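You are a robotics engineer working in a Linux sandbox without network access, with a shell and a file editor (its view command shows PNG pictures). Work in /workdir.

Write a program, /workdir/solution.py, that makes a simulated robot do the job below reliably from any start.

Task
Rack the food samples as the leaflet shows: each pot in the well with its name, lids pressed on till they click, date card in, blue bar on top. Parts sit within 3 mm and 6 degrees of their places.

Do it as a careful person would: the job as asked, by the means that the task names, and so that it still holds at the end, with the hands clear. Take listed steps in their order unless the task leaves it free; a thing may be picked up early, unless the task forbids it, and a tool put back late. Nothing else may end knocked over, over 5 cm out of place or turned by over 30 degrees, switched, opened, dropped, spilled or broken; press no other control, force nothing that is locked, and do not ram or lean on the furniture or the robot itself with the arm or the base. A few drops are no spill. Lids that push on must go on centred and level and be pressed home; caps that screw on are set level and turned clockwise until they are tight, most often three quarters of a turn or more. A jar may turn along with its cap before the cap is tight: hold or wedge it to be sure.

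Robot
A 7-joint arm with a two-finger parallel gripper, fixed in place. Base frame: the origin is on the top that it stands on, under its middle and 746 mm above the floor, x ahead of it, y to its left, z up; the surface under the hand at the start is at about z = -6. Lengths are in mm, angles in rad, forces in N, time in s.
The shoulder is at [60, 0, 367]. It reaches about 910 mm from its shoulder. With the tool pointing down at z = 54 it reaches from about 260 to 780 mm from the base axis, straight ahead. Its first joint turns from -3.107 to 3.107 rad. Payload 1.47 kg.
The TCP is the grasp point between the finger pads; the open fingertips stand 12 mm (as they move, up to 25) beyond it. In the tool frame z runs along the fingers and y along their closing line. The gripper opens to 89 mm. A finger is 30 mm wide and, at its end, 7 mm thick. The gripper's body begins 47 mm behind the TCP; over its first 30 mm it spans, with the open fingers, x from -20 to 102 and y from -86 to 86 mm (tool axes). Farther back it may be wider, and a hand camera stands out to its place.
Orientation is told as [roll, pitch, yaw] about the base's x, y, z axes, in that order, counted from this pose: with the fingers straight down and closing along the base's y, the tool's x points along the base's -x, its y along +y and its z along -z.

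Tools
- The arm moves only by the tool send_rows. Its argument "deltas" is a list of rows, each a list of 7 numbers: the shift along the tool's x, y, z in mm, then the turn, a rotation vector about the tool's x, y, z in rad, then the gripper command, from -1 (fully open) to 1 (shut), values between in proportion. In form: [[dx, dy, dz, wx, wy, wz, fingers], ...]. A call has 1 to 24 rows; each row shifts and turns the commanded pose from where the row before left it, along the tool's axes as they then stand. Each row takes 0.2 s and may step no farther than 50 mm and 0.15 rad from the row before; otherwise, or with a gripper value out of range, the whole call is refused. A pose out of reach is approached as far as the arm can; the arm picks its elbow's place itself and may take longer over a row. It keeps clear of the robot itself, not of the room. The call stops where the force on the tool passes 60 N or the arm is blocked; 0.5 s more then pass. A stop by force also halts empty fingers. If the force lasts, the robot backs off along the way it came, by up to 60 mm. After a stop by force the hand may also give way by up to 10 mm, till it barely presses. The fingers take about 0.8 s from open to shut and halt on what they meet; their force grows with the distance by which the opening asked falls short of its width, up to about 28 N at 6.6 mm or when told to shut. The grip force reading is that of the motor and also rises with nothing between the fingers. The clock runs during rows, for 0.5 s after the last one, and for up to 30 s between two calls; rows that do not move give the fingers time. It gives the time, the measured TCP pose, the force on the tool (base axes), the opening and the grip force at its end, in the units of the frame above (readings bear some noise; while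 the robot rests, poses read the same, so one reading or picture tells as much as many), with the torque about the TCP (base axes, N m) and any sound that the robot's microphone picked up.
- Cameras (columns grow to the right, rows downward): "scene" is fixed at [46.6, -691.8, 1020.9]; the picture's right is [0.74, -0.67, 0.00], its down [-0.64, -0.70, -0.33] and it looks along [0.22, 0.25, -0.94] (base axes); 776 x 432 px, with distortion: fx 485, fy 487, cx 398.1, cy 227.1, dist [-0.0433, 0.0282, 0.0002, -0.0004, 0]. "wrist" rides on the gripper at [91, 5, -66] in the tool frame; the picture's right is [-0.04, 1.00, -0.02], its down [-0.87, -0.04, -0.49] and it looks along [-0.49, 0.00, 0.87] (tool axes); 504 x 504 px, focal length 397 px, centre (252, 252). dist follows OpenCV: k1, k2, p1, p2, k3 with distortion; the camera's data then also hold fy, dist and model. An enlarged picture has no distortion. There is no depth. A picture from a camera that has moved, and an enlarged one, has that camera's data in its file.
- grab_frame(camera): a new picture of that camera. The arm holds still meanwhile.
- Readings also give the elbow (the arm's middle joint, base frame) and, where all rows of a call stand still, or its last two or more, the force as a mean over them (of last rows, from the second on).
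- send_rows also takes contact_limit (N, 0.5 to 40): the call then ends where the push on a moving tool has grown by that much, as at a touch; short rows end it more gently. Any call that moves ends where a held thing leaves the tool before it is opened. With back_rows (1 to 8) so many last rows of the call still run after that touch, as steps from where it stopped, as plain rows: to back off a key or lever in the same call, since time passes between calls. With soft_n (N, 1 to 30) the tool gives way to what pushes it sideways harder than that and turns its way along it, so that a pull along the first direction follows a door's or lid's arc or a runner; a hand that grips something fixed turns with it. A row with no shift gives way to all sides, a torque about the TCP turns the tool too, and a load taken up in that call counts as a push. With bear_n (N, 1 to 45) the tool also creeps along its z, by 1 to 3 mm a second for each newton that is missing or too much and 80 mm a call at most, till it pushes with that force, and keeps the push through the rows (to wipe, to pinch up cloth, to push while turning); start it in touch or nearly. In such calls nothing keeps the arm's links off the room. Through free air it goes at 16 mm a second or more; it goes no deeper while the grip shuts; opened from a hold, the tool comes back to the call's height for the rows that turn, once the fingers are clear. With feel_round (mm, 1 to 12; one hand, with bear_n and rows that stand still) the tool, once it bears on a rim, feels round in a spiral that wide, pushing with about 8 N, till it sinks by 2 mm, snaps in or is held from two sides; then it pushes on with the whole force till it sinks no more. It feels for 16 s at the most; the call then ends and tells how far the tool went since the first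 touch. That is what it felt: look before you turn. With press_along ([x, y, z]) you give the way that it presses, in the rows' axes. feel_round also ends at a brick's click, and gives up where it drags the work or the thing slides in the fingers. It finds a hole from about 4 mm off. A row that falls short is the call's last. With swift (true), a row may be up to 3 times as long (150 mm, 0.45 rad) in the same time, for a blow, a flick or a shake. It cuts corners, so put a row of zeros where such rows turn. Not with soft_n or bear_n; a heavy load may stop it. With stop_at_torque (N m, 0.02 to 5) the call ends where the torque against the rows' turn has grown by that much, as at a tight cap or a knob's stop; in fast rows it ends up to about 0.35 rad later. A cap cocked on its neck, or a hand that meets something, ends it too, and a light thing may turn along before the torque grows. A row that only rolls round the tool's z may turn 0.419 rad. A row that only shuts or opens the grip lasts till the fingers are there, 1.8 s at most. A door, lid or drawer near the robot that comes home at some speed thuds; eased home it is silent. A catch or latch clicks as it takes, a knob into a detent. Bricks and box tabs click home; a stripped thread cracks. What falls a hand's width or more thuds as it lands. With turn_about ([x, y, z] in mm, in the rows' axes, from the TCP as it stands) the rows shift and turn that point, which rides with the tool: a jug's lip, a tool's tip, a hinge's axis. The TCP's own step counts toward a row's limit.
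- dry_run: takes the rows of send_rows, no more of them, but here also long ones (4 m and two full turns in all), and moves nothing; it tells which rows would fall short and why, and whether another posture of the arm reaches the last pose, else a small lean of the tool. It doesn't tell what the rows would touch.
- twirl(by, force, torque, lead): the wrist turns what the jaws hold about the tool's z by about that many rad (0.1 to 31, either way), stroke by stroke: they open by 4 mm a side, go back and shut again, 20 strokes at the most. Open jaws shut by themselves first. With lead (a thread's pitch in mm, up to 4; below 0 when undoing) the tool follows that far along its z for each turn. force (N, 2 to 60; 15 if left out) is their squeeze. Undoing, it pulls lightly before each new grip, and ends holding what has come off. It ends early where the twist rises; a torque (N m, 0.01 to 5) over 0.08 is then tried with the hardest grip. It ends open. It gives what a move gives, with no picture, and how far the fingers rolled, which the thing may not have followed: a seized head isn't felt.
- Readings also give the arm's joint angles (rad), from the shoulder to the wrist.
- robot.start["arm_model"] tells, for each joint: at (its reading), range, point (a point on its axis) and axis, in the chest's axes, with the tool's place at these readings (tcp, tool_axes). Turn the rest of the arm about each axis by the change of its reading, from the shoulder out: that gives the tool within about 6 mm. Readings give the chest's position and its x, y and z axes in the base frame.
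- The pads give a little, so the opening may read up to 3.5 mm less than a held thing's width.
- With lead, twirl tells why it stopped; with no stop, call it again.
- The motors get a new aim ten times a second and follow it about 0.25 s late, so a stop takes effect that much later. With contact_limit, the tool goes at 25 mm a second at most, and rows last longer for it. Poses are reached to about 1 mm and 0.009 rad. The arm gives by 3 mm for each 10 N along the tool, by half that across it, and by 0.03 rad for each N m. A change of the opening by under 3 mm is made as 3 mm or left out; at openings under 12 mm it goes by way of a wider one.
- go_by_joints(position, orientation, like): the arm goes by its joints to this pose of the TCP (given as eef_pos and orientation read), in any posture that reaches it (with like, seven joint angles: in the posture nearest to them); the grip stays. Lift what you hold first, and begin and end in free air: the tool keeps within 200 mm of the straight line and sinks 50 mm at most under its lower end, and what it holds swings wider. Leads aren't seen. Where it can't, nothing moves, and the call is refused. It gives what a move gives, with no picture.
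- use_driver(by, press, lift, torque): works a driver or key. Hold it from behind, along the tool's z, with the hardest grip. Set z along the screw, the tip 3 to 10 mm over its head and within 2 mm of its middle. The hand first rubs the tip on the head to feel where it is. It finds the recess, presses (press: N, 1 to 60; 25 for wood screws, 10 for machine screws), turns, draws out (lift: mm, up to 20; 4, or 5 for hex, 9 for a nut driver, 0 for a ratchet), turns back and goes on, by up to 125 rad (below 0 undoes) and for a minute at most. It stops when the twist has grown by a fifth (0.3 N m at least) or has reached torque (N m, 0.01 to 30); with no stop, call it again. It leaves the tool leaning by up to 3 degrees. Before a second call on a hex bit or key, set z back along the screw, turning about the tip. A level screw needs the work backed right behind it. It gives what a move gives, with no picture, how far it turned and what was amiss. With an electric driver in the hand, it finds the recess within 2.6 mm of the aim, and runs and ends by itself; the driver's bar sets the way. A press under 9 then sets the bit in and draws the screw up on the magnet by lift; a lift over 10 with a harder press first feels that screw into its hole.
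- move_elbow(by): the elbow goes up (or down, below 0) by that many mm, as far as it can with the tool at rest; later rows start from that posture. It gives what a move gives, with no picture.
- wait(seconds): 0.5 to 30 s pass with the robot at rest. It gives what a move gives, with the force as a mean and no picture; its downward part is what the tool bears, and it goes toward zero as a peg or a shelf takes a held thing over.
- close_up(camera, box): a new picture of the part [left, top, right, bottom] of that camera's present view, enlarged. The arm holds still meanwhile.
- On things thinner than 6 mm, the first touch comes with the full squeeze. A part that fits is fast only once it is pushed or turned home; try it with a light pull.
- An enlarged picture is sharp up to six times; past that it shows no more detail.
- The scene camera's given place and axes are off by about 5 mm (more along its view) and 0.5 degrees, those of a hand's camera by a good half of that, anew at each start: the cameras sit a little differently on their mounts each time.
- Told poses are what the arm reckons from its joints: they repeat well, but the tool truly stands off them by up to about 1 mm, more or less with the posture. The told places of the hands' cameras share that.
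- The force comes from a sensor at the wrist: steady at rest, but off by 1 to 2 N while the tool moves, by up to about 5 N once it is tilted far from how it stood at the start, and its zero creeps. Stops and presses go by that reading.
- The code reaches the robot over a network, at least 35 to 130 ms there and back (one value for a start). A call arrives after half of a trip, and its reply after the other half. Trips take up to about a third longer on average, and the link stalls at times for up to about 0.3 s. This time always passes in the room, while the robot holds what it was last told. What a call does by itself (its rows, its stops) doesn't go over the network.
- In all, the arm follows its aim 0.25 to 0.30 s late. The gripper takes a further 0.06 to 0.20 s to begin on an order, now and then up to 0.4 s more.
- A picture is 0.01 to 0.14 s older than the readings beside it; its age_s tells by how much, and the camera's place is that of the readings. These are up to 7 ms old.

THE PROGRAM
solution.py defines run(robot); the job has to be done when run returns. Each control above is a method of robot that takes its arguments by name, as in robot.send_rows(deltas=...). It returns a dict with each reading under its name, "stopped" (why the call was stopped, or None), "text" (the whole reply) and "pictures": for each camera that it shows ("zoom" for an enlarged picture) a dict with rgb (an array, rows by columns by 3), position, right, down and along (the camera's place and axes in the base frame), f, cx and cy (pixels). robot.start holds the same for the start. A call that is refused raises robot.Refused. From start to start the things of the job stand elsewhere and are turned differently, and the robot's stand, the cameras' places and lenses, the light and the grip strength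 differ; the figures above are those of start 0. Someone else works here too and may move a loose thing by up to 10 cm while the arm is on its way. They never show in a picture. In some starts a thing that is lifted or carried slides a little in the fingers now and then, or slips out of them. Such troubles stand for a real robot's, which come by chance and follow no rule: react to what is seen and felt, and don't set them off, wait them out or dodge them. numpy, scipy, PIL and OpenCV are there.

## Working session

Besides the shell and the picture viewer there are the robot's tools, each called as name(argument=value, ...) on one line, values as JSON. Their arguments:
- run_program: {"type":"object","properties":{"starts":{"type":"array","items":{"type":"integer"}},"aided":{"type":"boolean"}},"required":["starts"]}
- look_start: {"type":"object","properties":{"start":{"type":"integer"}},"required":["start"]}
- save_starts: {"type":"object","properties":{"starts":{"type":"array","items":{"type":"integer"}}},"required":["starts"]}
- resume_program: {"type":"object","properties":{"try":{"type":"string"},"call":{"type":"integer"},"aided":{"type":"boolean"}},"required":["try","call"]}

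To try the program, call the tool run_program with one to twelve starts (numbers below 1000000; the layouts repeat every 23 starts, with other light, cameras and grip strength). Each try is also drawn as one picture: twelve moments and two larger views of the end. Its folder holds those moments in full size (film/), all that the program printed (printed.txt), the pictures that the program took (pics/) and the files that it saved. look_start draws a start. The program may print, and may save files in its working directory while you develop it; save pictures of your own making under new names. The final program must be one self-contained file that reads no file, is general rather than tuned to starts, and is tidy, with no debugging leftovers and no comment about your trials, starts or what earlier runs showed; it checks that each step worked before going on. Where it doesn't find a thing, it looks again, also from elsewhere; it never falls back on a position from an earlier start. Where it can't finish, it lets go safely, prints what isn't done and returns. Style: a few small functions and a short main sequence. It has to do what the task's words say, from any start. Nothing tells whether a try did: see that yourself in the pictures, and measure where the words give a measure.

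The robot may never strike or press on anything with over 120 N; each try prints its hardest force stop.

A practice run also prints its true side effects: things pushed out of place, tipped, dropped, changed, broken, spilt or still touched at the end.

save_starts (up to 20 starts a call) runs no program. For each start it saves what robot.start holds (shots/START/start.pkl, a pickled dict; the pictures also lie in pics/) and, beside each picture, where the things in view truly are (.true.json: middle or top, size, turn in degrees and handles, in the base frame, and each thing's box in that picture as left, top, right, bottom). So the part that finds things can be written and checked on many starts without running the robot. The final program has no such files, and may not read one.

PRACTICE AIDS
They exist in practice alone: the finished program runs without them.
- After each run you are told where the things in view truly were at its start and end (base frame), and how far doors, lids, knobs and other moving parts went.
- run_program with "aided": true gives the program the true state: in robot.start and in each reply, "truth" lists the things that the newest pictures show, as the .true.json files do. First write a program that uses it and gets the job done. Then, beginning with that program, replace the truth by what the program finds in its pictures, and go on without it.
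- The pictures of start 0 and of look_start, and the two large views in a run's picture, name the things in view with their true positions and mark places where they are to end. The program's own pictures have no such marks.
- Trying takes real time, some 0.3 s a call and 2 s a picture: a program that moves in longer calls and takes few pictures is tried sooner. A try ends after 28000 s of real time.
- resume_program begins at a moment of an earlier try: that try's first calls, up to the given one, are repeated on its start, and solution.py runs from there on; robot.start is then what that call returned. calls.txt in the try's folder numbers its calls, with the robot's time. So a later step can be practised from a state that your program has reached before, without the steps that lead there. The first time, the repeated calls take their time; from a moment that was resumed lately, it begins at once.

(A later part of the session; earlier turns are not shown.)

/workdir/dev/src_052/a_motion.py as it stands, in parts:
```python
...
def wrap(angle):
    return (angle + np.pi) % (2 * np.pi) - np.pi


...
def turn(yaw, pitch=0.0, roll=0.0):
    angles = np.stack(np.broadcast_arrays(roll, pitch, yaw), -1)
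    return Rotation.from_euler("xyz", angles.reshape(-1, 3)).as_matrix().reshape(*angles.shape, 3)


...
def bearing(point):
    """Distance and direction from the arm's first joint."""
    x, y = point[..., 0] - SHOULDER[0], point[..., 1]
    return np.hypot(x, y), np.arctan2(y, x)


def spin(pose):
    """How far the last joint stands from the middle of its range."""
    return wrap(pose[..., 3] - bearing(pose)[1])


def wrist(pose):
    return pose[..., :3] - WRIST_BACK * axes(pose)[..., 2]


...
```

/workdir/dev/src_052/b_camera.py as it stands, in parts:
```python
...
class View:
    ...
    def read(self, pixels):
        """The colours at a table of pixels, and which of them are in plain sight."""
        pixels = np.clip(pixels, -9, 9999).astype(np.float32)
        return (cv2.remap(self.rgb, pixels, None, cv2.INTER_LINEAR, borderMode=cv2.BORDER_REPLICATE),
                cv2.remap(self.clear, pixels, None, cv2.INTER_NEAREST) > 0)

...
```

```bash
cd /workdir/dev; F=../runs/057_start98/log.txt; n=$(grep -n 'STOP' $F | grep -v 'changed by as much' | head -1 | cut -d: -f1); sed -n "$((n-26)),$((n+22))p" $F | grep -v 'refine rack\|look ' | sed 's/ q\[.*\]//' | cut -c1-210; echo ======; F=../runs/057_start140/log.txt; awk '/^bring/{p=1} p' $F | grep -v 'refine\|look \| send 1 .*w88' | sed 's/ q\[.*\]//' | cut -c1-170 | head -100
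```

```text
    #218 send 1  t352 [246.2 -194.0 109.0] [0.0 0.0 1.46] F[-0.0 0.0 -0.0] w48.7/19  
      refine lid d [-0.7 0.3 -0.2] m 0.80 err[-0.7 0.5 -1.6] tilt -0.1/0.0 true 0
  -> load lid [-0.7 0.3 -25.5] err[-0.7 0.5 -1.6] tilt -0.1/0.0 true 0
    #220 send 1  t353 [246.2 -193.9 108.1] [0.0 0.0 1.46] F[-0.0 -0.0 -0.0] w48.7/19  
lower
    #221 send 10 {'contact_limit': 4.0} t356 [245.9 -194.1 85.0] [0.0 0.0 1.46] F[-0.0 0.0 -0.0] w48.7/20  
    #222 send 23 {'contact_limit': 4.0} t358 [246.2 -194.6 81.3] [0.0 0.0 1.46] F[-1.0 1.0 3.0] w48.7/20  STOP stopped in row 10: the force on the tool changed by as much as was asked; the commanded pose now li
  -> above 0.5
is_home
  -> home True 0.5
release
    #223 send 1  t360 [245.8 -193.9 81.2] [0.0 0.0 1.46] F[-0.0 0.0 -0.0] w61.3/0  
    #224 send 5  t361 [245.6 -194.1 150.9] [0.0 0.0 1.46] F[-0.0 0.0 -0.0] w61.3/0  
    #225 send 1  t362 [245.6 -194.1 151.1] [0.0 0.0 1.46] F[-0.0 0.0 -0.0] w61.3/0  
    #226 send 1  t363 [245.5 -194.1 151.0] [0.0 0.0 1.46] F[-0.0 0.0 -0.0] w61.3/0  
shows_seated lid
      refine lid d [0.2 0.3 0.0] m 0.98 err[-0.1 -0.5 -1.8] tilt 0.0/0.0 true 0
  -> seated lid [0.2 0.3] 0.98 
press lid
    #228 send 1  t364 [245.6 -194.1 151.0] [0.0 0.0 1.46] F[-0.0 0.0 -0.0] w0.0/20  
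    #229 send 4  t366 [246.6 -193.9 107.4] [-0.0 0.0 1.57] F[-0.0 0.0 -0.0] w0.0/20  
    #230 send 3 {'contact_limit': 3.0} t367 [247.1 -193.3 97.8] [-0.0 0.0 1.57] F[-0.0 -0.0 -0.0] w0.0/21  
    #231 send 22  t372 [249.0 -196.3 94.1] [0.01 -0.02 1.57] F[-1.0 1.0 1.0] w0.0/19 snap STOP stopped in row 22: the force on the tool passed its limit at 71 N (the readings are from after the stop); the comma
    #232 send 1  t373 [248.2 -195.5 95.8] [0.01 -0.02 1.57] F[-0.0 0.0 -0.0] w0.0/20  
    #233 send 7  t375 [245.8 -192.0 169.3] [-0.01 0.0 1.57] F[-0.0 0.0 -0.0] w0.0/20  
  -> pressed [-1.4, 1.3, 1.1]
    #234 send 1  t375 [245.5 -192.2 169.3] [-0.0 0.0 1.57] F[-0.0 -0.0 -0.0] w0.0/20  
bring lid
approach lid lid
    #236 send 1  t377 [245.5 -192.1 169.2] [-0.0 0.0 1.57] F[-0.0 0.0 -0.0] w72.0/0  
plan_grasp lid lid
  -> [151.04 -477.65 22.83 -1.31 0.0] stretch 422 spin 0.1 
    #237 send 11  t380 [151.1 -476.8 91.7] [-0.01 0.0 1.83] F[-0.0 -0.0 -0.0] w72.0/0  
    #238 send 1  t381 [151.2 -476.7 92.0] [-0.0 0.0 1.83] F[-1.0 -0.0 -0.0] w72.0/0  
recognise lid
      refine lid d [-0.1 -2.1 0.0] m 1.00 err[0.3 -0.6 -1.6] tilt 0.0/0.0 true 0
  -> err[0.3 -0.6 -1.6] tilt 0.0/0.0 true 0
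  -> hollow [0.97 0.98 0.99]
reach_round lid
    #240 send 1  t382 [151.4 -476.5 82.3] [-0.0 0.0 1.83] F[-0.0 0.0 -0.0] w72.0/0  
    #241 send 12 {'contact_limit': 8.0} t385 [151.4 -476.2 22.5] [-0.01 0.0 1.83] F[-0.0 0.0 -0.0] w72.0/0  
    #242 send 1  t385 [151.2 -476.2 22.7] [-0.0 0.0 1.83] F[-0.0 -0.0 -0.0] w72.0/0  
======
bring stew
approach stew stew
    #45 send 1  t73 [52.8 -660.8 499.1] [0.0 0.54 1.54] F[0.0 0.0 -0.0] w66.1/0  
plan_grasp stew stew
  -> [71.26 -160.82 55.18 -1.83 -0.7] stretch 268 spin -0.3 regrasp
    #46 go_b 0  t76 [95.5 -509.3 344.6] [0.0 0.0 1.64] F[0.0 -0.0 -0.0] w66.1/0  
    #47 send 15  t79 [59.3 -204.7 109.2] [0.0 -0.7 1.31] F[0.0 0.0 0.0] w66.1/0  
    #48 send 1  t81 [59.4 -205.1 109.2] [0.0 -0.7 1.31] F[0.0 0.0 -0.0] w66.1/0  
      moved beetroot sample pot [108.0, -248.0, 23.0] [58.0, -218.0, 23.0] tilt 0
recognise stew
  -> err[-0.8 -0.1 0.8] tilt 0.0/0.0 true 0
reach_round stew
    #50 send 1  t82 [63.6 -198.6 101.1] [0.0 -0.7 1.31] F[0.0 -0.0 -0.0] w66.1/0  
    #51 send 12 {'contact_limit': 8.0} t85 [73.9 -160.9 54.9] [0.0 -0.7 1.31] F[0.0 -0.0 -0.0] w66.1/0  
    #52 send 1  t86 [73.8 -161.1 55.0] [0.0 -0.7 1.31] F[0.0 -0.0 -0.0] w66.1/0  
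  -> in place stew [1.6 6.4 0.0] 0.26 err[-0.8 -0.1 0.8] tilt 0.0/0.0 true 0
recover
    #54 send 1  t88 [73.8 -161.1 55.0] [0.0 -0.7 1.31] F[0.0 -0.0 -0.0] w78.1/0  
    #55 send 3  t89 [67.4 -186.1 86.2] [0.0 -0.7 1.31] F[0.0 0.0 -0.0] w78.1/0  
    #56 send 1  t90 [67.5 -185.9 85.9] [0.0 -0.7 1.31] F[0.0 0.0 -0.0] w78.1/0  
search rack
    #57 send 16  t94 [80.4 -509.9 344.8] [-0.0 0.0 1.61] F[0.0 0.0 -0.0] w78.1/0  
    #58 go_b 0  t96 [202.7 -369.9 350.8] [-0.0 0.5 1.91] F[0.0 0.0 -0.0] w78.1/0  
    #59 send 1  t97 [202.3 -370.3 351.0] [-0.0 0.5 1.91] F[0.0 0.0 -0.0] w78.1/0  
recognise rack
  -> err[-0.7 0.0 0.7] tilt 0.0/0.0 true 0 dyaw 0.4
search stew
    #61 go_b 0  t100 [106.4 -358.4 376.6] [-0.0 0.1 1.67] F[0.0 0.0 -0.0] w78.1/0  
    #62 send 1  t101 [106.3 -358.5 376.7] [-0.0 0.1 1.67] F[0.0 0.0 -0.0] w78.1/0  
recognise stew
  -> err[2.6 -15.5 0.8] tilt 0.0/0.0 true 0
approach stew stew
    #64 send 1  t103 [106.3 -358.4 376.6] [-0.0 0.1 1.67] F[0.0 0.0 -0.0] w66.1/0  
plan_grasp stew stew
  -> [72.45 -142.53 53.34 -1.57 -0.5] stretch 204 spin -0.1 regrasp
    #65 go_b 0  t105 [104.1 -508.1 344.7] [0.0 -0.0 1.66] F[1.0 -0.0 -0.0] w66.1/0  
    #66 send 16  t109 [72.7 -176.1 114.3] [0.0 -0.5 1.57] F[1.0 -0.0 -0.0] w66.1/0  
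    #67 send 1  t110 [72.7 -176.4 114.3] [0.0 -0.5 1.57] F[0.0 0.0 -0.0] w66.1/0  
recognise stew
  -> err[-0.9 -0.5 0.8] tilt 0.0/0.0 true 0
plan_grasp stew stew
  -> [73.9 -160.99 55.18 -1.83 -0.7] stretch 268 spin -0.3 regrasp
    #69 send 5  t112 [62.1 -204.5 108.8] [-0.0 -0.7 1.31] F[0.0 0.0 -0.0] w66.1/0  
    #70 send 1  t113 [62.2 -204.4 108.9] [-0.0 -0.7 1.31] F[0.0 -0.0 -0.0] w66.1/0  
recognise stew
  -> err[-3.7 -13.7 0.8] tilt 0.0/0.0 true 0
plan_grasp stew stew
  -> [78.66 -142.95 52.29 -1.57 -0.4] stretch 179 spin -0.1 regrasp
    #72 send 5  t115 [78.6 -170.3 116.6] [0.0 -0.4 1.57] F[0.0 0.0 -0.0] w66.1/0  
    #73 send 1  t116 [78.6 -170.3 116.5] [0.0 -0.4 1.57] F[0.0 0.0 0.0] w66.1/0  
recognise stew
  -> err[-0.8 -0.8 0.8] tilt 0.0/0.0 true 0
plan_grasp stew stew
  -> [73.21 -162.86 55.72 -1.83 -0.8] stretch 295 spin -0.3 regrasp
    #75 send 15  t120 [60.1 -211.3 105.2] [-0.0 -0.8 1.31] F[0.0 0.0 -0.0] w66.1/0  
    #76 send 1  t121 [60.1 -211.2 105.3] [-0.0 -0.8 1.31] F[0.0 1.0 0.0] w66.1/0  
recognise stew
  -> err[-1.6 -6.5 0.8] tilt 0.0/0.0 true 0
reach_round stew
    #78 send 1  t122 [62.9 -199.4 97.4] [-0.0 -0.8 1.31] F[0.0 -0.0 -0.0] w66.1/0  
    #79 send 13 {'contact_limit': 8.0} t125 [73.6 -157.2 56.1] [-0.0 -0.8 1.31] F[0.0 0.0 -0.0] w66.1/0  
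    #80 send 1  t126 [73.5 -157.5 56.3] [-0.0 -0.8 1.31] F[0.0 0.0 -0.0] w66.1/0  
  -> in place stew [4.4 11.6 0.0] 0.25 err[-1.6 -6.5 0.8] tilt 0.0/0.0 true 0
recover
    #82 send 1  t128 [73.5 -157.5 56.2] [-0.0 -0.8 1.31] F[0.0 0.0 -0.0] w78.1/0  
    #83 send 3  t129 [65.8 -186.5 84.6] [-0.0 -0.8 1.31] F[1.0 -0.0 -0.0] w78.1/0  
    #84 send 1  t130 [65.9 -186.0 84.3] [-0.0 -0.8 1.31] F[0.0 0.0 -0.0] w78.1/0  
search rack
    #85 send 16  t134 [75.8 -510.0 345.4] [-0.0 0.0 1.6] F[-0.0 -0.0 -0.0] w78.1/0  
    #86 go_b 0  t136 [203.0 -370.1 351.0] [0.01 0.5 1.92] F[-0.0 0.0 -0.0] w78.1/0  
    #87 send 1  t137 [202.7 -370.5 351.2] [0.01 0.5 1.92] F[0.0 0.0 -0.0] w78.1/0  
recognise rack
  -> err[-0.7 0.2 0.7] tilt 0.0/0.0 true 0 dyaw 0.4
search stew
    #89 go_b 0  t141 [109.8 -358.0 376.5] [0.0 0.1 1.68] F[0.0 0.0 -0.0] w78.1/0  
    #90 send 1  t142 [109.9 -358.1 376.7] [0.0 0.1 1.68] F[0.0 0.0 -0.0] w78.1/0  
recognise stew
  -> err[1.6 -0.9 0.8] tilt 0.0/0.0 true 0
approach stew stew
    #92 send 1  t143 [109.9 -358.1 376.6] [0.0 0.1 1.68] F[0.0 0.0 -0.0] w66.1/0  
plan_grasp stew stew
  -> [68.43 -161.81 55.72 1.05 0.8] stretch 284 spin 2.6 regrasp
    #93 go_b 0  t145 [86.6 -509.5 344.7] [0.0 -0.0 1.62] F[0.0 -0.0 -0.0] w66.1/0  
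    #94 send 24  t150 [41.4 -232.4 114.2] [-0.0 0.8 -2.1] F[0.0 -0.0 -0.0] w66.1/0  
    #95 send 2  t151 [44.3 -205.2 104.8] [-0.0 0.8 -2.1] F[0.0 0.0 -0.0] w66.1/0  
    #96 send 1  t152 [44.2 -205.5 104.9] [-0.0 0.8 -2.1] F[0.0 0.0 0.0] w66.1/0  
recognise stew
  -> err[1.3 -0.2 0.8] tilt 0.0/0.0 true 0
reach_round stew
    #98 send 1  t153 [47.1 -200.0 96.7] [-0.0 0.8 -2.1] F[0.0 0.0 -1.0] w66.1/0  
    #99 send 13 {'contact_limit': 8.0} t157 [68.8 -162.7 55.1] [-0.0 0.8 -2.1] F[0.0 0.0 -0.0] w66.1/0  
take stew stew
    #100 send 1  t158 [68.7 -162.7 55.2] [-0.0 0.8 -2.1] F[0.0 0.0 0.0] w43.1/17  
    #101 send 5  t159 [69.0 -162.7 67.8] [-0.0 0.8 -2.1] F[0.0 0.0 -1.0] w43.1/17  
    #102 send 1  t160 [68.9 -162.8 67.7] [-0.0 0.8 -2.1] F[0.0 0.0 -2.0] w43.1/18  
    #103 send 3  t161 [68.9 -162.8 67.7] [-0.0 0.8 -2.1] F[1.0 0.0 -1.0] w43.1/18  
!! TROUBLE in take the hand did not arrive (out of reach)
recover
    #104 send 3  t162 [67.8 -163.7 69.6] [-0.0 0.8 -2.1] F[1.0 0.0 -2.0] w43.1/18  
    #105 send 1  t163 [67.9 -163.6 69.6] [-0.0 0.8 -2.1] F[0.0 0.0 -1.0] w43.1/17  
```

```bash
cd /workdir/dev && F=../runs/057_start140/log.txt; tail -16 $F | cut -c1-200; F=../runs/057_start98/log.txt; awk '/^bring lid/{n++} n==3' $F | awk '/^lower/{p=1} p' | grep -v 'refine rack\|look \| send 1 ' | sed 's/ q\[.*\]//' | cut -c1-150; grep -h 'snap' ../runs/057_*/log.txt | sed 's/ q\[.*\]//; s/ t[0-9]* \[.*\] F/ F/' | cut -c1-90 | awk '{print ($0~/contact/?"held":"press")}' | sort | uniq -c; cat t19.py | head -20; python3 t19.py '057_*'; python3 t19.py '03[46]_start98'
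```

```text
    #104 send 3  t162 [67.8 -163.7 69.6] [-0.0 0.8 -2.1] F[1.0 0.0 -2.0] w43.1/18 q[-1.9 0.4 0.1 2.7 0.2 0.9 -3.1]  
    #105 send 1  t163 [67.9 -163.6 69.6] [-0.0 0.8 -2.1] F[0.0 0.0 -1.0] w43.1/17 q[-1.9 0.4 0.1 2.7 0.2 0.9 -3.1]  
set_down
    #106 send 3  t164 [67.8 -163.6 69.6] [-0.0 0.8 -2.1] F[1.0 0.0 -1.0] w43.1/18 q[-1.9 0.4 0.1 2.7 0.2 0.9 -3.1]  
    #107 send 1  t165 [67.8 -163.6 69.6] [-0.0 0.8 -2.1] F[0.0 0.0 -1.0] w43.1/18 q[-1.9 0.4 0.1 2.7 0.2 0.9 -3.1]  
    #108 send 1  t166 [67.8 -163.6 69.6] [-0.0 0.8 -2.1] F[0.0 0.0 -1.0] w43.1/18 q[-1.9 0.4 0.1 2.7 0.2 0.9 -3.1]  
!! TROUBLE in set_down the hand did not arrive (out of reach)
!! TROUBLE in recover the hand did not arrive (out of reach)
!! TROUBLE in bring the hand did not arrive (out of reach)
    #109 send 4 {'contact_limit': 3.0} t167 [67.9 -164.0 55.8] [-0.0 0.8 -2.1] F[0.0 0.0 -1.0] w43.1/18 q[-1.9 0.4 0.1 2.6 0.2 0.9 -3.1]  
release
    #110 send 1  t168 [67.8 -164.1 55.8] [0.01 0.8 -2.09] F[0.0 -0.0 0.0] w55.2/0 q[-1.9 0.4 0.1 2.6 0.2 0.9 -3.1]  
    #111 send 5  t170 [42.1 -207.6 104.9] [0.01 0.8 -2.09] F[0.0 0.0 -0.0] w55.2/0 q[-1.9 0.3 0.0 2.5 0.2 1.1 -3.0]  
    #112 send 1  t171 [42.5 -207.5 104.7] [0.01 0.8 -2.09] F[0.0 0.0 -0.0] w55.2/0 q[-1.9 0.3 0.0 2.5 0.2 1.1 -3.0]  
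    #113 send 18 {'contact_limit': 10.0} t175 [17.4 -251.6 153.4] [0.01 0.8 -2.08] F[0.0 -0.0 -0.0] w55.2/0 q[-1.9 0.3 0.0 2.3 0.2 1.3 -3.0]  
cpu 28.518839915999997
lower
    #250 send 10 {'contact_limit': 4.0} t397 [239.8 -249.4 84.1] [-0.01 -0.0 1.46] F[-0.0 -0.0 -0.0] w47.9/20  
    #251 send 23 {'contact_limit': 4.0} t400 [240.3 -249.9 80.3] [-0.01 -0.0 1.45] F[-0.0 0.0 2.0] w47.9/19  STOP stopped in row 13: the force on the 
  -> above -0.2
is_home
  -> home True -0.2
release
    #253 send 5  t403 [239.8 -249.8 150.2] [-0.01 0.0 1.45] F[-0.0 -0.0 -0.0] w61.3/0  
shows_seated lid
      refine lid d [-1.1 0.6 0.0] m 0.91 err[-0.2 -0.4 -1.8] tilt 0.0/0.0 true 0
  -> seated lid [-1.1 0.6] 0.91 
     10 held
     15 press
import glob,pickle,sys,re
for r in sorted(glob.glob('../runs/'+sys.argv[1])):
    try: L=pickle.load(open(r+'/looks.pkl','rb'))
    except Exception: continue
    t=L[-1]['truth']
    lids=[u for u in t if 'lid' in u['name']]; pots=[u for u in t if 'pot' in u['name'] and 'lid' not in u['name']]
    out=[]
    for l in lids:
        import numpy as np
        if not pots: continue
        p=min(pots,key=lambda p:np.hypot(p['centre'][0]-l['centre'][0],p['centre'][1]-l['centre'][1]))
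        d=np.subtract(l['centre'],p['centre'])
        out.append(f"{p['name'][:12]}:{d[2]:.1f}/{np.hypot(*d[:2]):.1f}/{l.get('tilt')}")
    F=[m for m in re.findall(r'-> pressed \[.*, (.*)\]',open(r+'/log.txt').read())]
    print(r[8:],' '.join(out),'|',' '.join(F))
057_start140 peas sample :-22.0/344.8/0 peas sample :-22.0/493.5/0 beetroot sam:-22.0/407.0/0 peas sample :-22.0/421.1/0 peas sample :-22.0/95.2/0 | 
057_start157 beetroot sam:25.0/0.0/0 peas sample :25.0/59.5/0 custard samp:25.0/0.0/0 stew sample :25.0/0.0/0 peas sample :25.0/0.0/0 | 11.9 7.9
057_start172 stew sample :25.0/0.0/0 rice sample :25.0/0.0/0 beetroot sam:25.0/0.0/0 peas sample :25.0/0.0/0 custard samp:25.0/0.0/0 | 8.0 7.2 7.4
057_start212 peas sample :25.0/0.0/0 beetroot sam:25.0/0.0/0 custard samp:25.0/0.0/0 stew sample :25.0/0.0/0 rice sample :25.0/0.0/0 | 6.3 9.0
057_start95 beetroot sam:25.0/0.0/0 peas sample :25.0/0.0/0 custard samp:25.0/0.0/0 stew sample :25.0/0.0/0 rice sample :25.0/0.0/0 | 8.3 5.8 4.6 7.9 3.7
057_start98 stew sample :24.0/0.0/0 peas sample :25.0/1.0/0 beetroot sam:24.0/0.0/0 custard samp:24.0/0.0/0 rice sample :24.0/0.0/0 | 1.1 10.1
034_start98 stew sample :24.0/0.0/0 peas sample :24.0/0.0/0 beetroot sam:24.0/0.0/0 custard samp:24.0/0.0/0 rice sample :24.0/0.0/0 | -1.0 -1.1 -1.0 -0.8 11.4
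036_start98 beetroot sam:24.0/0.0/0 rice sample :24.0/0.0/0 peas sample :24.0/0.0/0 custard samp:24.0/0.0/0 stew sample :24.0/0.0/0 | 
```

```bash
cd /workdir/dev && cp src_052/g_task.py src/g_task.py; cat > t92.py <<'E'
from lib import *
import re
D=[]
for f in sorted(glob.glob('/workdir/runs/0[345][0-9]_*/log.txt')):
    for m in re.finditer(r'send \d+ .*? t\d+ \[(.*?)\] \[(.*?)\] F.* q\[(.*?)\]',open(f).read()):
        p,o,q=(np.array(x.split(),float) for x in m.groups())
        if abs(q[6])>2.0 and p[2]<200:
            y,pi,_=Rotation.from_matrix(turn(*o[::-1])@np.diag([-1.,1,-1])).as_euler('ZYX'); D.append([*p,y,-pi,*q])
D=np.array(D); P=D[:,:5]; q=D[:,11]; s=spin(P); a=wrap(bearing(P)[1]-bearing(wrist(P))[1]); print(len(D),(abs(q)>3.0).sum())
for k in (0,1,1.3): e=(-q-(s+k*a))*np.sign(-q); print(k,np.percentile(e,[0,1,10,50,90,99,100]))
seen=set()
for d,x,y in zip(D,s,a):
    key=tuple((d[:2]/40).round())
    if abs(d[11])>2.85 and key not in seen: seen.add(key); print(d.round(1),round(x,2),round(x+y,2))
E
python3 t92.py | head -30
```

```text
1027 48
0 [-0.5  -0.36 -0.    0.75  2.17  2.78  2.98]
1 [-0.75 -0.7  -0.12  0.42  2.06  2.78  2.98]
1.3 [-0.82 -0.8  -0.17  0.33  1.98  2.78  2.98]
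[ 274.3 -362.2  151.2   -2.    -0.    -0.1    1.6   -1.7    2.    -1.6   -1.7    3.1] -0.99 -0.99
[558.3 287.4 130.9   0.5   0.    0.4   1.4   0.9   0.5   2.3  -1.4  -2.9] -0.0 -0.0
[ 308.2 -309.4   53.6    1.3    1.1   -1.1    1.    -0.1    1.6    0.6    1.6   -2.9] 2.22 2.54
[ 310.2 -299.8   49.2    1.3    1.1   -1.1    1.    -0.1    1.6    0.6    1.6   -2.9] 2.2 2.53
[ 323.5 -248.5   21.9    1.3    1.1   -1.     1.    -0.1    1.8    0.7    1.4   -3. ] 2.07 2.46
[ 127.7 -201.    38.6    2.9    0.3   -1.1    0.3   -0.1    2.9   -0.9    0.3    3.1] -2.15 -2.38
[400.  313.2 129.8  -1.3   0.6   3.1  -1.4  -1.7   1.8  -1.5   2.    3. ] -2.06 -2.28
[214.9 163.2 119.6   3.1   0.5   1.    0.   -0.4   2.8   0.4   0.8  -2.9] 2.33 2.6
[ 287.2 -256.9   93.9    1.3    0.4   -3.1   -0.6    2.1    2.4    1.     1.    -3.1] 2.16 2.36
[ 282.4 -271.3  130.6    1.3    0.4   -3.    -0.5    2.     2.4    0.9    1.1   -3. ] 2.2 2.39
[-66.2 324.8 129.6  -0.5   1.    1.8   0.7   0.4   1.9  -0.6   1.6   3.1] -2.42 -2.69
[377.6  53.8 104.6   2.4   0.8   0.1   0.5  -0.2   2.2   0.6   1.2  -2.9] 2.18 2.51
[ 169.3 -329.9   99.2    1.1    0.9   -1.4    0.6   -0.2    2.     0.5    1.4   -2.9] 2.3 2.6
[ 191.  -284.5   58.9    1.1    0.9   -1.3    0.7   -0.1    2.2    0.6    1.2   -3. ] 2.2 2.55
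[110.1 285.5  82.1  -3.    0.6   1.4   0.3  -0.3   2.6   0.8   0.8  -2.9] 1.85 2.24
[ 98.1 283.9  65.5  -3.    0.6   1.4   0.3  -0.3   2.6   0.9   0.8  -2.9] 1.81 2.21
[416.4 238.3  68.4  -0.3   0.8   2.    1.1  -1.2   2.4  -1.4  -0.1   2.9] -0.85 -1.28
[423.8 237.3  62.3  -0.3   0.8   2.    1.2  -1.2   2.4  -1.4  -0.2   3. ] -0.84 -1.26
[277.8 401.   50.9   0.5   0.8   1.1   0.5   0.1   2.4  -2.3   0.7   2.9] -0.55 -0.85
[137.  453.2  22.4   0.5   0.8   1.8   0.7  -0.2   2.3  -1.8   0.7   2.9] -0.88 -1.28
[123.2 486.8  22.    0.9   0.7   1.6   0.7  -0.1   2.2  -2.3   0.5   2.9] -0.5 -0.71
[519.3 116.6  56.3  -0.5   0.8   0.8   0.6  -0.3   2.3  -1.9   0.6   2.9] -0.77 -1.13
[ 356.4 -309.9   28.9   -1.8    0.8    0.2    0.8   -0.7    2.3   -1.4    0.4    2.9] -1.03 -1.48
[431.8 277.9  99.6   0.3   0.9   0.7   0.4   0.    2.5  -2.5   0.7   2.9] -0.38 -0.63
[178.1 101.1  56.8   2.8   1.   -0.    0.5   0.1   2.6   0.4   1.   -3.1] 2.05 2.68
[131.5 118.8  24.2   2.8   1.   -0.2   0.7   0.3   2.7   0.4   0.7  -3. ] 1.73 2.61
```

```bash
cd /workdir/dev; cat mk.sh; wc -l src/*.py; cat src/e_plan.py
```

```text
#!/bin/sh
# mk.sh [final] : builds solution.py (with the debug wrapper unless "final")
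cd /workdir/dev
if [ "$1" = final ]; then cat src/*.py | grep -v '# DEV$' > ../solution.py; else cat src/*.py dbg.py > ../solution.py; fi
python3 -m py_compile ../solution.py && wc -l ../solution.py
  209 src/a_motion.py
  170 src/b_camera.py
  222 src/c_things.py
  183 src/d_find.py
   84 src/d_lost.py
  240 src/e_plan.py
  195 src/f_bench.py
  351 src/g_task.py
 1654 total


# ---------------------------------------------------------------- choosing poses and ways
# A load is a thing in the hand's frame: origin at the TCP, x toward the camera, z against the fingers.

HEADINGS = np.linspace(-np.pi, np.pi, 24, endpoint=False)
PITCHES = np.arange(-8, 12) / 10
BARRED = 1000.0
HOVER = 70.0
# The room between each finger and a thing that is to be taken: as a rule, and in a crowded place.
WIDE, NARROW = 11.0, 4.0
# The further room that the empty and the carrying hand give to some things.
BERTHS = {"robot": (7.0, 7.0), "card": (0.0, 14.0), "leaflet": (0.0, 8.0)}


def hand_frame(pose):
    return turn(pose[..., 3], -pose[..., 4])


def in_room(load, pose):
    return Thing(load.name, pose[:3] + hand_frame(pose) @ load.foot, pose[3] + load.yaw, load.scale,
                 load.pitch - pose[4])


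def in_hand(thing, pose):
    return Thing(thing.name, (thing.foot - pose[:3]) @ hand_frame(pose), wrap(thing.yaw - pose[3]), thing.scale,
                 thing.pitch + pose[4])


def grip_on(thing, pitch):
    """The load that a thing makes when the fingers take it with this pitch against its own axis."""
    width, height, depth = thing.scale * np.array(GRIPS[thing.kind])
    corner = 0.0
    if thing.kind in ("lid", "bar"):
        corner = np.clip(-30 * pitch, -9, 9)
        depth = (depth - (15 - abs(corner)) * abs(np.sin(pitch))) / np.cos(pitch)
    else:
        depth *= 0.4 if thing.pitch else max(np.cos(pitch) ** 2, 0.4)
    foot = [corner, 0, depth - fingertip(width)] - height * turn(0.0, pitch)[:, 2]
    return Thing(thing.name, foot, 0.0, thing.scale, pitch)


def poses_for(load, foot, yaws, lean=0.0):
    """The poses that hold a load with its foot at a point and with this lean, one for each yaw."""
    poses = np.stack(np.broadcast_arrays(*foot.T, yaws - load.yaw, load.pitch - lean), -1)
    return shifted(poses, -hand_frame(poses) @ load.foot)


def resting(load, place, yaws, lean):
    """The poses at which a round load rests on a place of the table, upright or on its side."""
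    radius, _, height = load.scale * np.array(SOLIDS[load.kind][0][4:])
    return poses_for(load, place + radius * abs(np.sin(lean)) * UP - height / 2 * np.sin(lean) * way(yaws), yaws, lean)


def grasps_of(thing, load, flip):
    """The poses that take a thing as this load; a thing that is not round from above, from one of its two sides."""
    yaws = np.array([thing.yaw + np.pi * flip]) if thing.has_sides else HEADINGS
    return poses_for(load, thing.foot, yaws, thing.pitch * (-1) ** flip)


def balls(width, load):
    """Balls (x, y, z, radius) that cover the hand and its load."""
    y, tip = width / 2, -fingertip(width)
    side = [(x, y + 4, tip + 4, 4) for x in (-12, 0, 12)] + [(x, y + 7, tip + 22, 7) for x in (-9, 9)]
    side += [(0, y + 15, tip + 45, 16), (0, y + 22, tip + 71, 20), (0, 20, 66, 22), (0, 28, 105, 42), (0, 10, 160, 55),
             (0, 0, 230, 65), (92, 5, 78, 27), (56, 0, 85, 24)]
    parts = [side, np.multiply(side, [1, -1, 1, 1])]
    if load:
        _, _, length, breadth, corner, bottom, top = SOLIDS[load.kind][0]
        lines = [np.linspace(-half, half, 3 + int(half / 8)) for half in np.add([length, breadth], 0.8 * corner)]
        level, points = np.r_[0, 0, 0, 0, load.pitch], list(product(*lines, (bottom - HANGS[load.kind], bottom, top)))
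        parts.append(in_room(load, level).at(points) @ hand_frame(level) @ np.eye(3, 4))
    return np.vstack(parts)


def clearance(poses, things, width, load=None):
    """The least gap between the hand and the things, for each pose."""
    cover = balls(width, load)
    middles = poses[..., None, :3] + cover[:, :3] @ hand_frame(poses).swapaxes(-1, -2)
    return np.min([(thing.distance(middles) - cover[:, 3]).min(-1) - BERTHS.get(thing.kind, (0, 0))[bool(load)]
                   for thing in things], 0)


def strain(poses):
    """How awkward poses are for the arm."""
    reach, twist = stretch(poses), np.abs(spin(poses))
    radius, angle = bearing(wrist(poses))
    askew = np.abs(wrap(angle - bearing(poses)[1]))
    barred = (reach < WRIST_NEAR) | (reach > WRIST_FAR) | (twist > MAX_SPIN) | (radius < 190)
    return (BARRED * barred + 6 * ramp(reach, 250, WRIST_NEAR) ** 2 + 4 * ramp(reach, 625, WRIST_FAR)
            + 3 * ramp(radius, 290, 190) + 8 * ramp(angle, 1.85, 2.2) + 12 * ramp(askew, 0.35, 0.8)
            + 2 * (twist / MAX_SPIN) ** 3)


def effort(poses, things, width):
    """The cost of working at poses: strain, and crowding there and on the way in."""
    steps = np.stack([backed(poses, distance) for distance in (0, HOVER / 2, HOVER)])
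    gap = clearance(steps, things, width).min(0)
    return strain(steps).max(0) + 5 * ramp(gap, 25, 0) ** 2 + 33 * ramp(gap, 2, -8) + BARRED * (gap < -8)


def jaws_for(thing, spare):
    return thing.scale * GRIPS[thing.kind][0] + 2 * spare


def easiest(grasps, thing, things):
    """The cost of the easiest grasp, and that grasp; one that is like an earlier, vain one costs more."""
    wide, narrow = (effort(grasps, things, jaws_for(thing, spare)) for spare in (WIDE, NARROW))
    costs = np.minimum(wide, narrow + 12)
    for vain in thing.vain_grasps:
        unlike = np.linalg.norm(wrist(grasps) - wrist(vain), axis=1) + 100 * np.abs(wrap(grasps[:, 3] - vain[3]))
        costs += 15 * ramp(unlike, 90, 0)
    return costs.min(), grasps[np.argmin(costs)]


def plan_grasp(thing, seat, things, caution=1):
    """The best load and pose to take a thing with, and its pose at the seat: None if it needs a new grip first.

    The greater the caution, the more an easy way of taking it counts.
    """
    options = []
    ends = (0, 40) if thing.pitch and thing.kind == "pot" else (0,)  # a fallen pot may be taken near either end
    twists = (0, -0.6, 0.6, -1.2, 1.2) if thing.kind == "bar" else (0,)  # and the bar's round knob from any side
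    for pitch, flip, end, twist in product(PITCHES, (0, 1), ends, twists):
        load = grip_on(thing, pitch + thing.pitch * (-1) ** flip)
        load.foot, load.yaw = load.at(end * UP), twist
        taking, grasp = easiest(grasps_of(thing, load, flip), thing, things)
        pose = poses_for(load, seat.foot, seat.yaw + np.pi * flip)
        seating = effort(pose, things, jaws_for(thing, 5)) + 25 * abs(pitch) + 8 * abs(twist)
        options.append((taking + end / 10, seating, load, grasp, pose))
    detour = 0 if thing.pitch else min(option[1] for option in options) + (4 if thing.kind in ROUND else BARRED)
    options += [(taking, detour + 3 * abs(grasp[4]), load, grasp, None) for taking, _, load, grasp, _ in options]
    taking, seating, load, grasp, pose = min(options, key=lambda option: caution * option[0] + option[1])
    if taking + seating >= BARRED:
        raise Trouble(f"no way to take the {thing.name}")
    return load, grasp, pose


def room_at(points, things):
    return np.min([thing.distance(points) for thing in things], 0)


def free_spot(near, holds, things):
    """A roomy place and a heading that suit all these (load, lean) pairs; it lies between things on the table."""
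    feet = [near] + [thing.foot for thing in things]
    places = np.vstack([np.linspace(a, b, 9)[1:-1] for a, b in combinations(feet, 2)])
    places[:, 2] = near[2]
    radius, pitch = bearing(places)[0], np.mean([load.pitch - lean for load, lean in holds])
    costs = ((radius - 470 - 160 * pitch) / 90) ** 2 + BARRED * (np.abs(radius - 480) > 190)
    costs += 25 * np.maximum(1.5 - room_at(places, things) / 60, 0) ** 4 + np.linalg.norm(places - near, axis=1) / 70
    options = []
    for _ in range(110):
        place = places[np.argmin(costs)]
        efforts = sum(effort(resting(load, place, HEADINGS, lean), things, jaws_for(load, 8)) for load, lean in holds)
        options.append((costs.min() + 2 * efforts.min(), place, HEADINGS[np.argmin(efforts)]))
        costs += BARRED * (np.linalg.norm(places - place, axis=1) < 30)
    return min(options, key=lambda option: option[0])[1:]


def lane(start, goal, things):
    """Points on the table from start to goal: round the things where that is not far, and wide of the tall ones."""
    lines = [np.arange(min(ends) - 165, max(ends) + 165, 10.0) for ends in zip(start[:2], goal[:2])]
    points = np.vstack([[*goal[:2], start[2]], start, list(product(*lines, start[2:]))])
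    radius = bearing(points)[0]
    toll = 1 + 60 * ramp(radius, 300, 100) + 5 * ramp(radius, 680, 900)
    for height, berth, weight in ((5, 45, 4), (50, 50, 8), (85, 70, 16), (280, 165, 600)):
        toll += weight * ramp(room_at(points + height * UP, things), berth, 15)
    tree = cKDTree(points)
    links = tree.sparse_distance_matrix(tree, 23.0, output_type="coo_matrix")
    links.data *= toll[links.row] + toll[links.col]
    onward, path = dijkstra(links, indices=0, return_predecessors=True)[1], [1]
    while path[-1]:
        path.append(onward[path[-1]])
    return points[path]


def lengths(steps):
    return np.r_[0, np.cumsum(steps)]


def low_carry(start, goal, things, load, table):
    """Poses that carry a round thing low over the table, where a fall does the least harm."""
    first, last = in_room(load, start), in_room(load, goal)
    feet = lane(np.r_[first.foot[:2], table], last.foot, things)
    gone = lengths(np.linalg.norm(np.diff(feet, axis=0), axis=1))
    slopes = [end.foot[2] - 1.5 * np.maximum(apart - 45, 0) for end, apart in ((first, gone), (last, gone[-1] - gone))]
    feet[:, 2] = np.maximum(np.max(slopes, 0), table + HANGS[load.kind] + 10)
    twists = [spin(pose) + bearing(pose)[1] - bearing(end.foot)[1] for pose, end in ((start, first), (goal, last))]
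    twist, lean = (np.interp(gone, gone[[0, -1]], ends) for ends in (twists, (first.pitch, last.pitch)))
    return poses_for(load, feet, bearing(feet)[1] + twist, lean)


def drawn_in(poses, things):
    """The poses, moved toward the base where the hand would come near the wall."""
    walls = [thing for thing in things if thing.name == "wall"]
    for _ in walls * 3:
        short = np.maximum(25 - clearance(poses, walls, FULL_OPEN), 0)
        poses = shifted(poses, -short[..., None] * way(bearing(poses)[1]))
    return poses


def within_reach(poses, leeway):
    """The poses, moved toward the base by up to the leeway where the arm would be too short."""
    return shifted(poses, -np.clip(stretch(poses) - 632, 0, leeway)[..., None] * way(bearing(poses)[1]))


def off_base(pose, things, width, load):
    """The pose moved out from the base, and as far up as it takes to be clear there."""
    radius, angle = bearing(pose)
    poses = shifted(pose, (260 - radius) * way(angle) + np.arange(0.0, 200.0, 10.0)[:, None] * UP)
    return poses[np.argmax(np.minimum(clearance(poses, things, width, load), 10 if load else 35))]


def way_out(pose, things, width, load):
    """The nearest pose at this height from which a load can rise past the robot's plate, which overhangs the table."""
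    distances = np.arange(0.0, 200.0, 10.0)
    poses = shifted(pose, distances[:, None, None] * way(HEADINGS))
    over = np.min([clearance(shifted(poses, lift * UP), things[:1], width, load) for lift in (25, 50, 75)], 0)
    beside = np.minimum.accumulate(clearance(poses, things, width, load))
    costs = distances[:, None] + 30 * np.maximum(18 - over, 0) + 30 * np.maximum(min(beside[0, 0], 12) - beside, 0)
    return poses.reshape(-1, 5)[np.argmin(costs + strain(poses))]


def route(poses, things, width, load):
    """Evenly spaced poses along these, raised wherever the hand or its load would come near a thing."""
    stride, margin = (20.0, 10.0) if load else (38.0, 35.0)
    steps = np.diff(poses, axis=0)
    gone = lengths(np.maximum(np.linalg.norm(steps[:, :3], axis=1), 280 * np.hypot(*steps[:, 3:].T)))
    lifts, index = np.arange(0.0, 300.0, 10.0), np.arange(2 + int(gone[-1] / stride))
    path = np.stack([np.interp(index * gone[-1] / index[-1], gone, column) for column in poses.T], 1)
    path = drawn_in(path, things)
    if not load and len(path) > 4:
        path[:, 2] = np.maximum(path[:, 2], 130)
    leeway = 10.0 * np.minimum(index, index[::-1])
    gaps = clearance(within_reach(shifted(path[:, None], lifts[:, None] * UP), leeway[:, None]), things, width, load)
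    wanted = np.minimum(gaps[0, 0] + 0.25 * stride * index, gaps[-1, 0] + 0.25 * stride * index[::-1])
    wanted = np.minimum(np.minimum(wanted, margin), gaps.max(1)) - 0.5
    need = lifts[np.argmax(gaps >= wanted[:, None], 1)]
    path[:, 2] += np.max(need - stride * np.maximum(np.abs(index - index[:, None]) - 1, 0), 1)
    return np.vstack([within_reach(path, leeway), poses[-1]])
```

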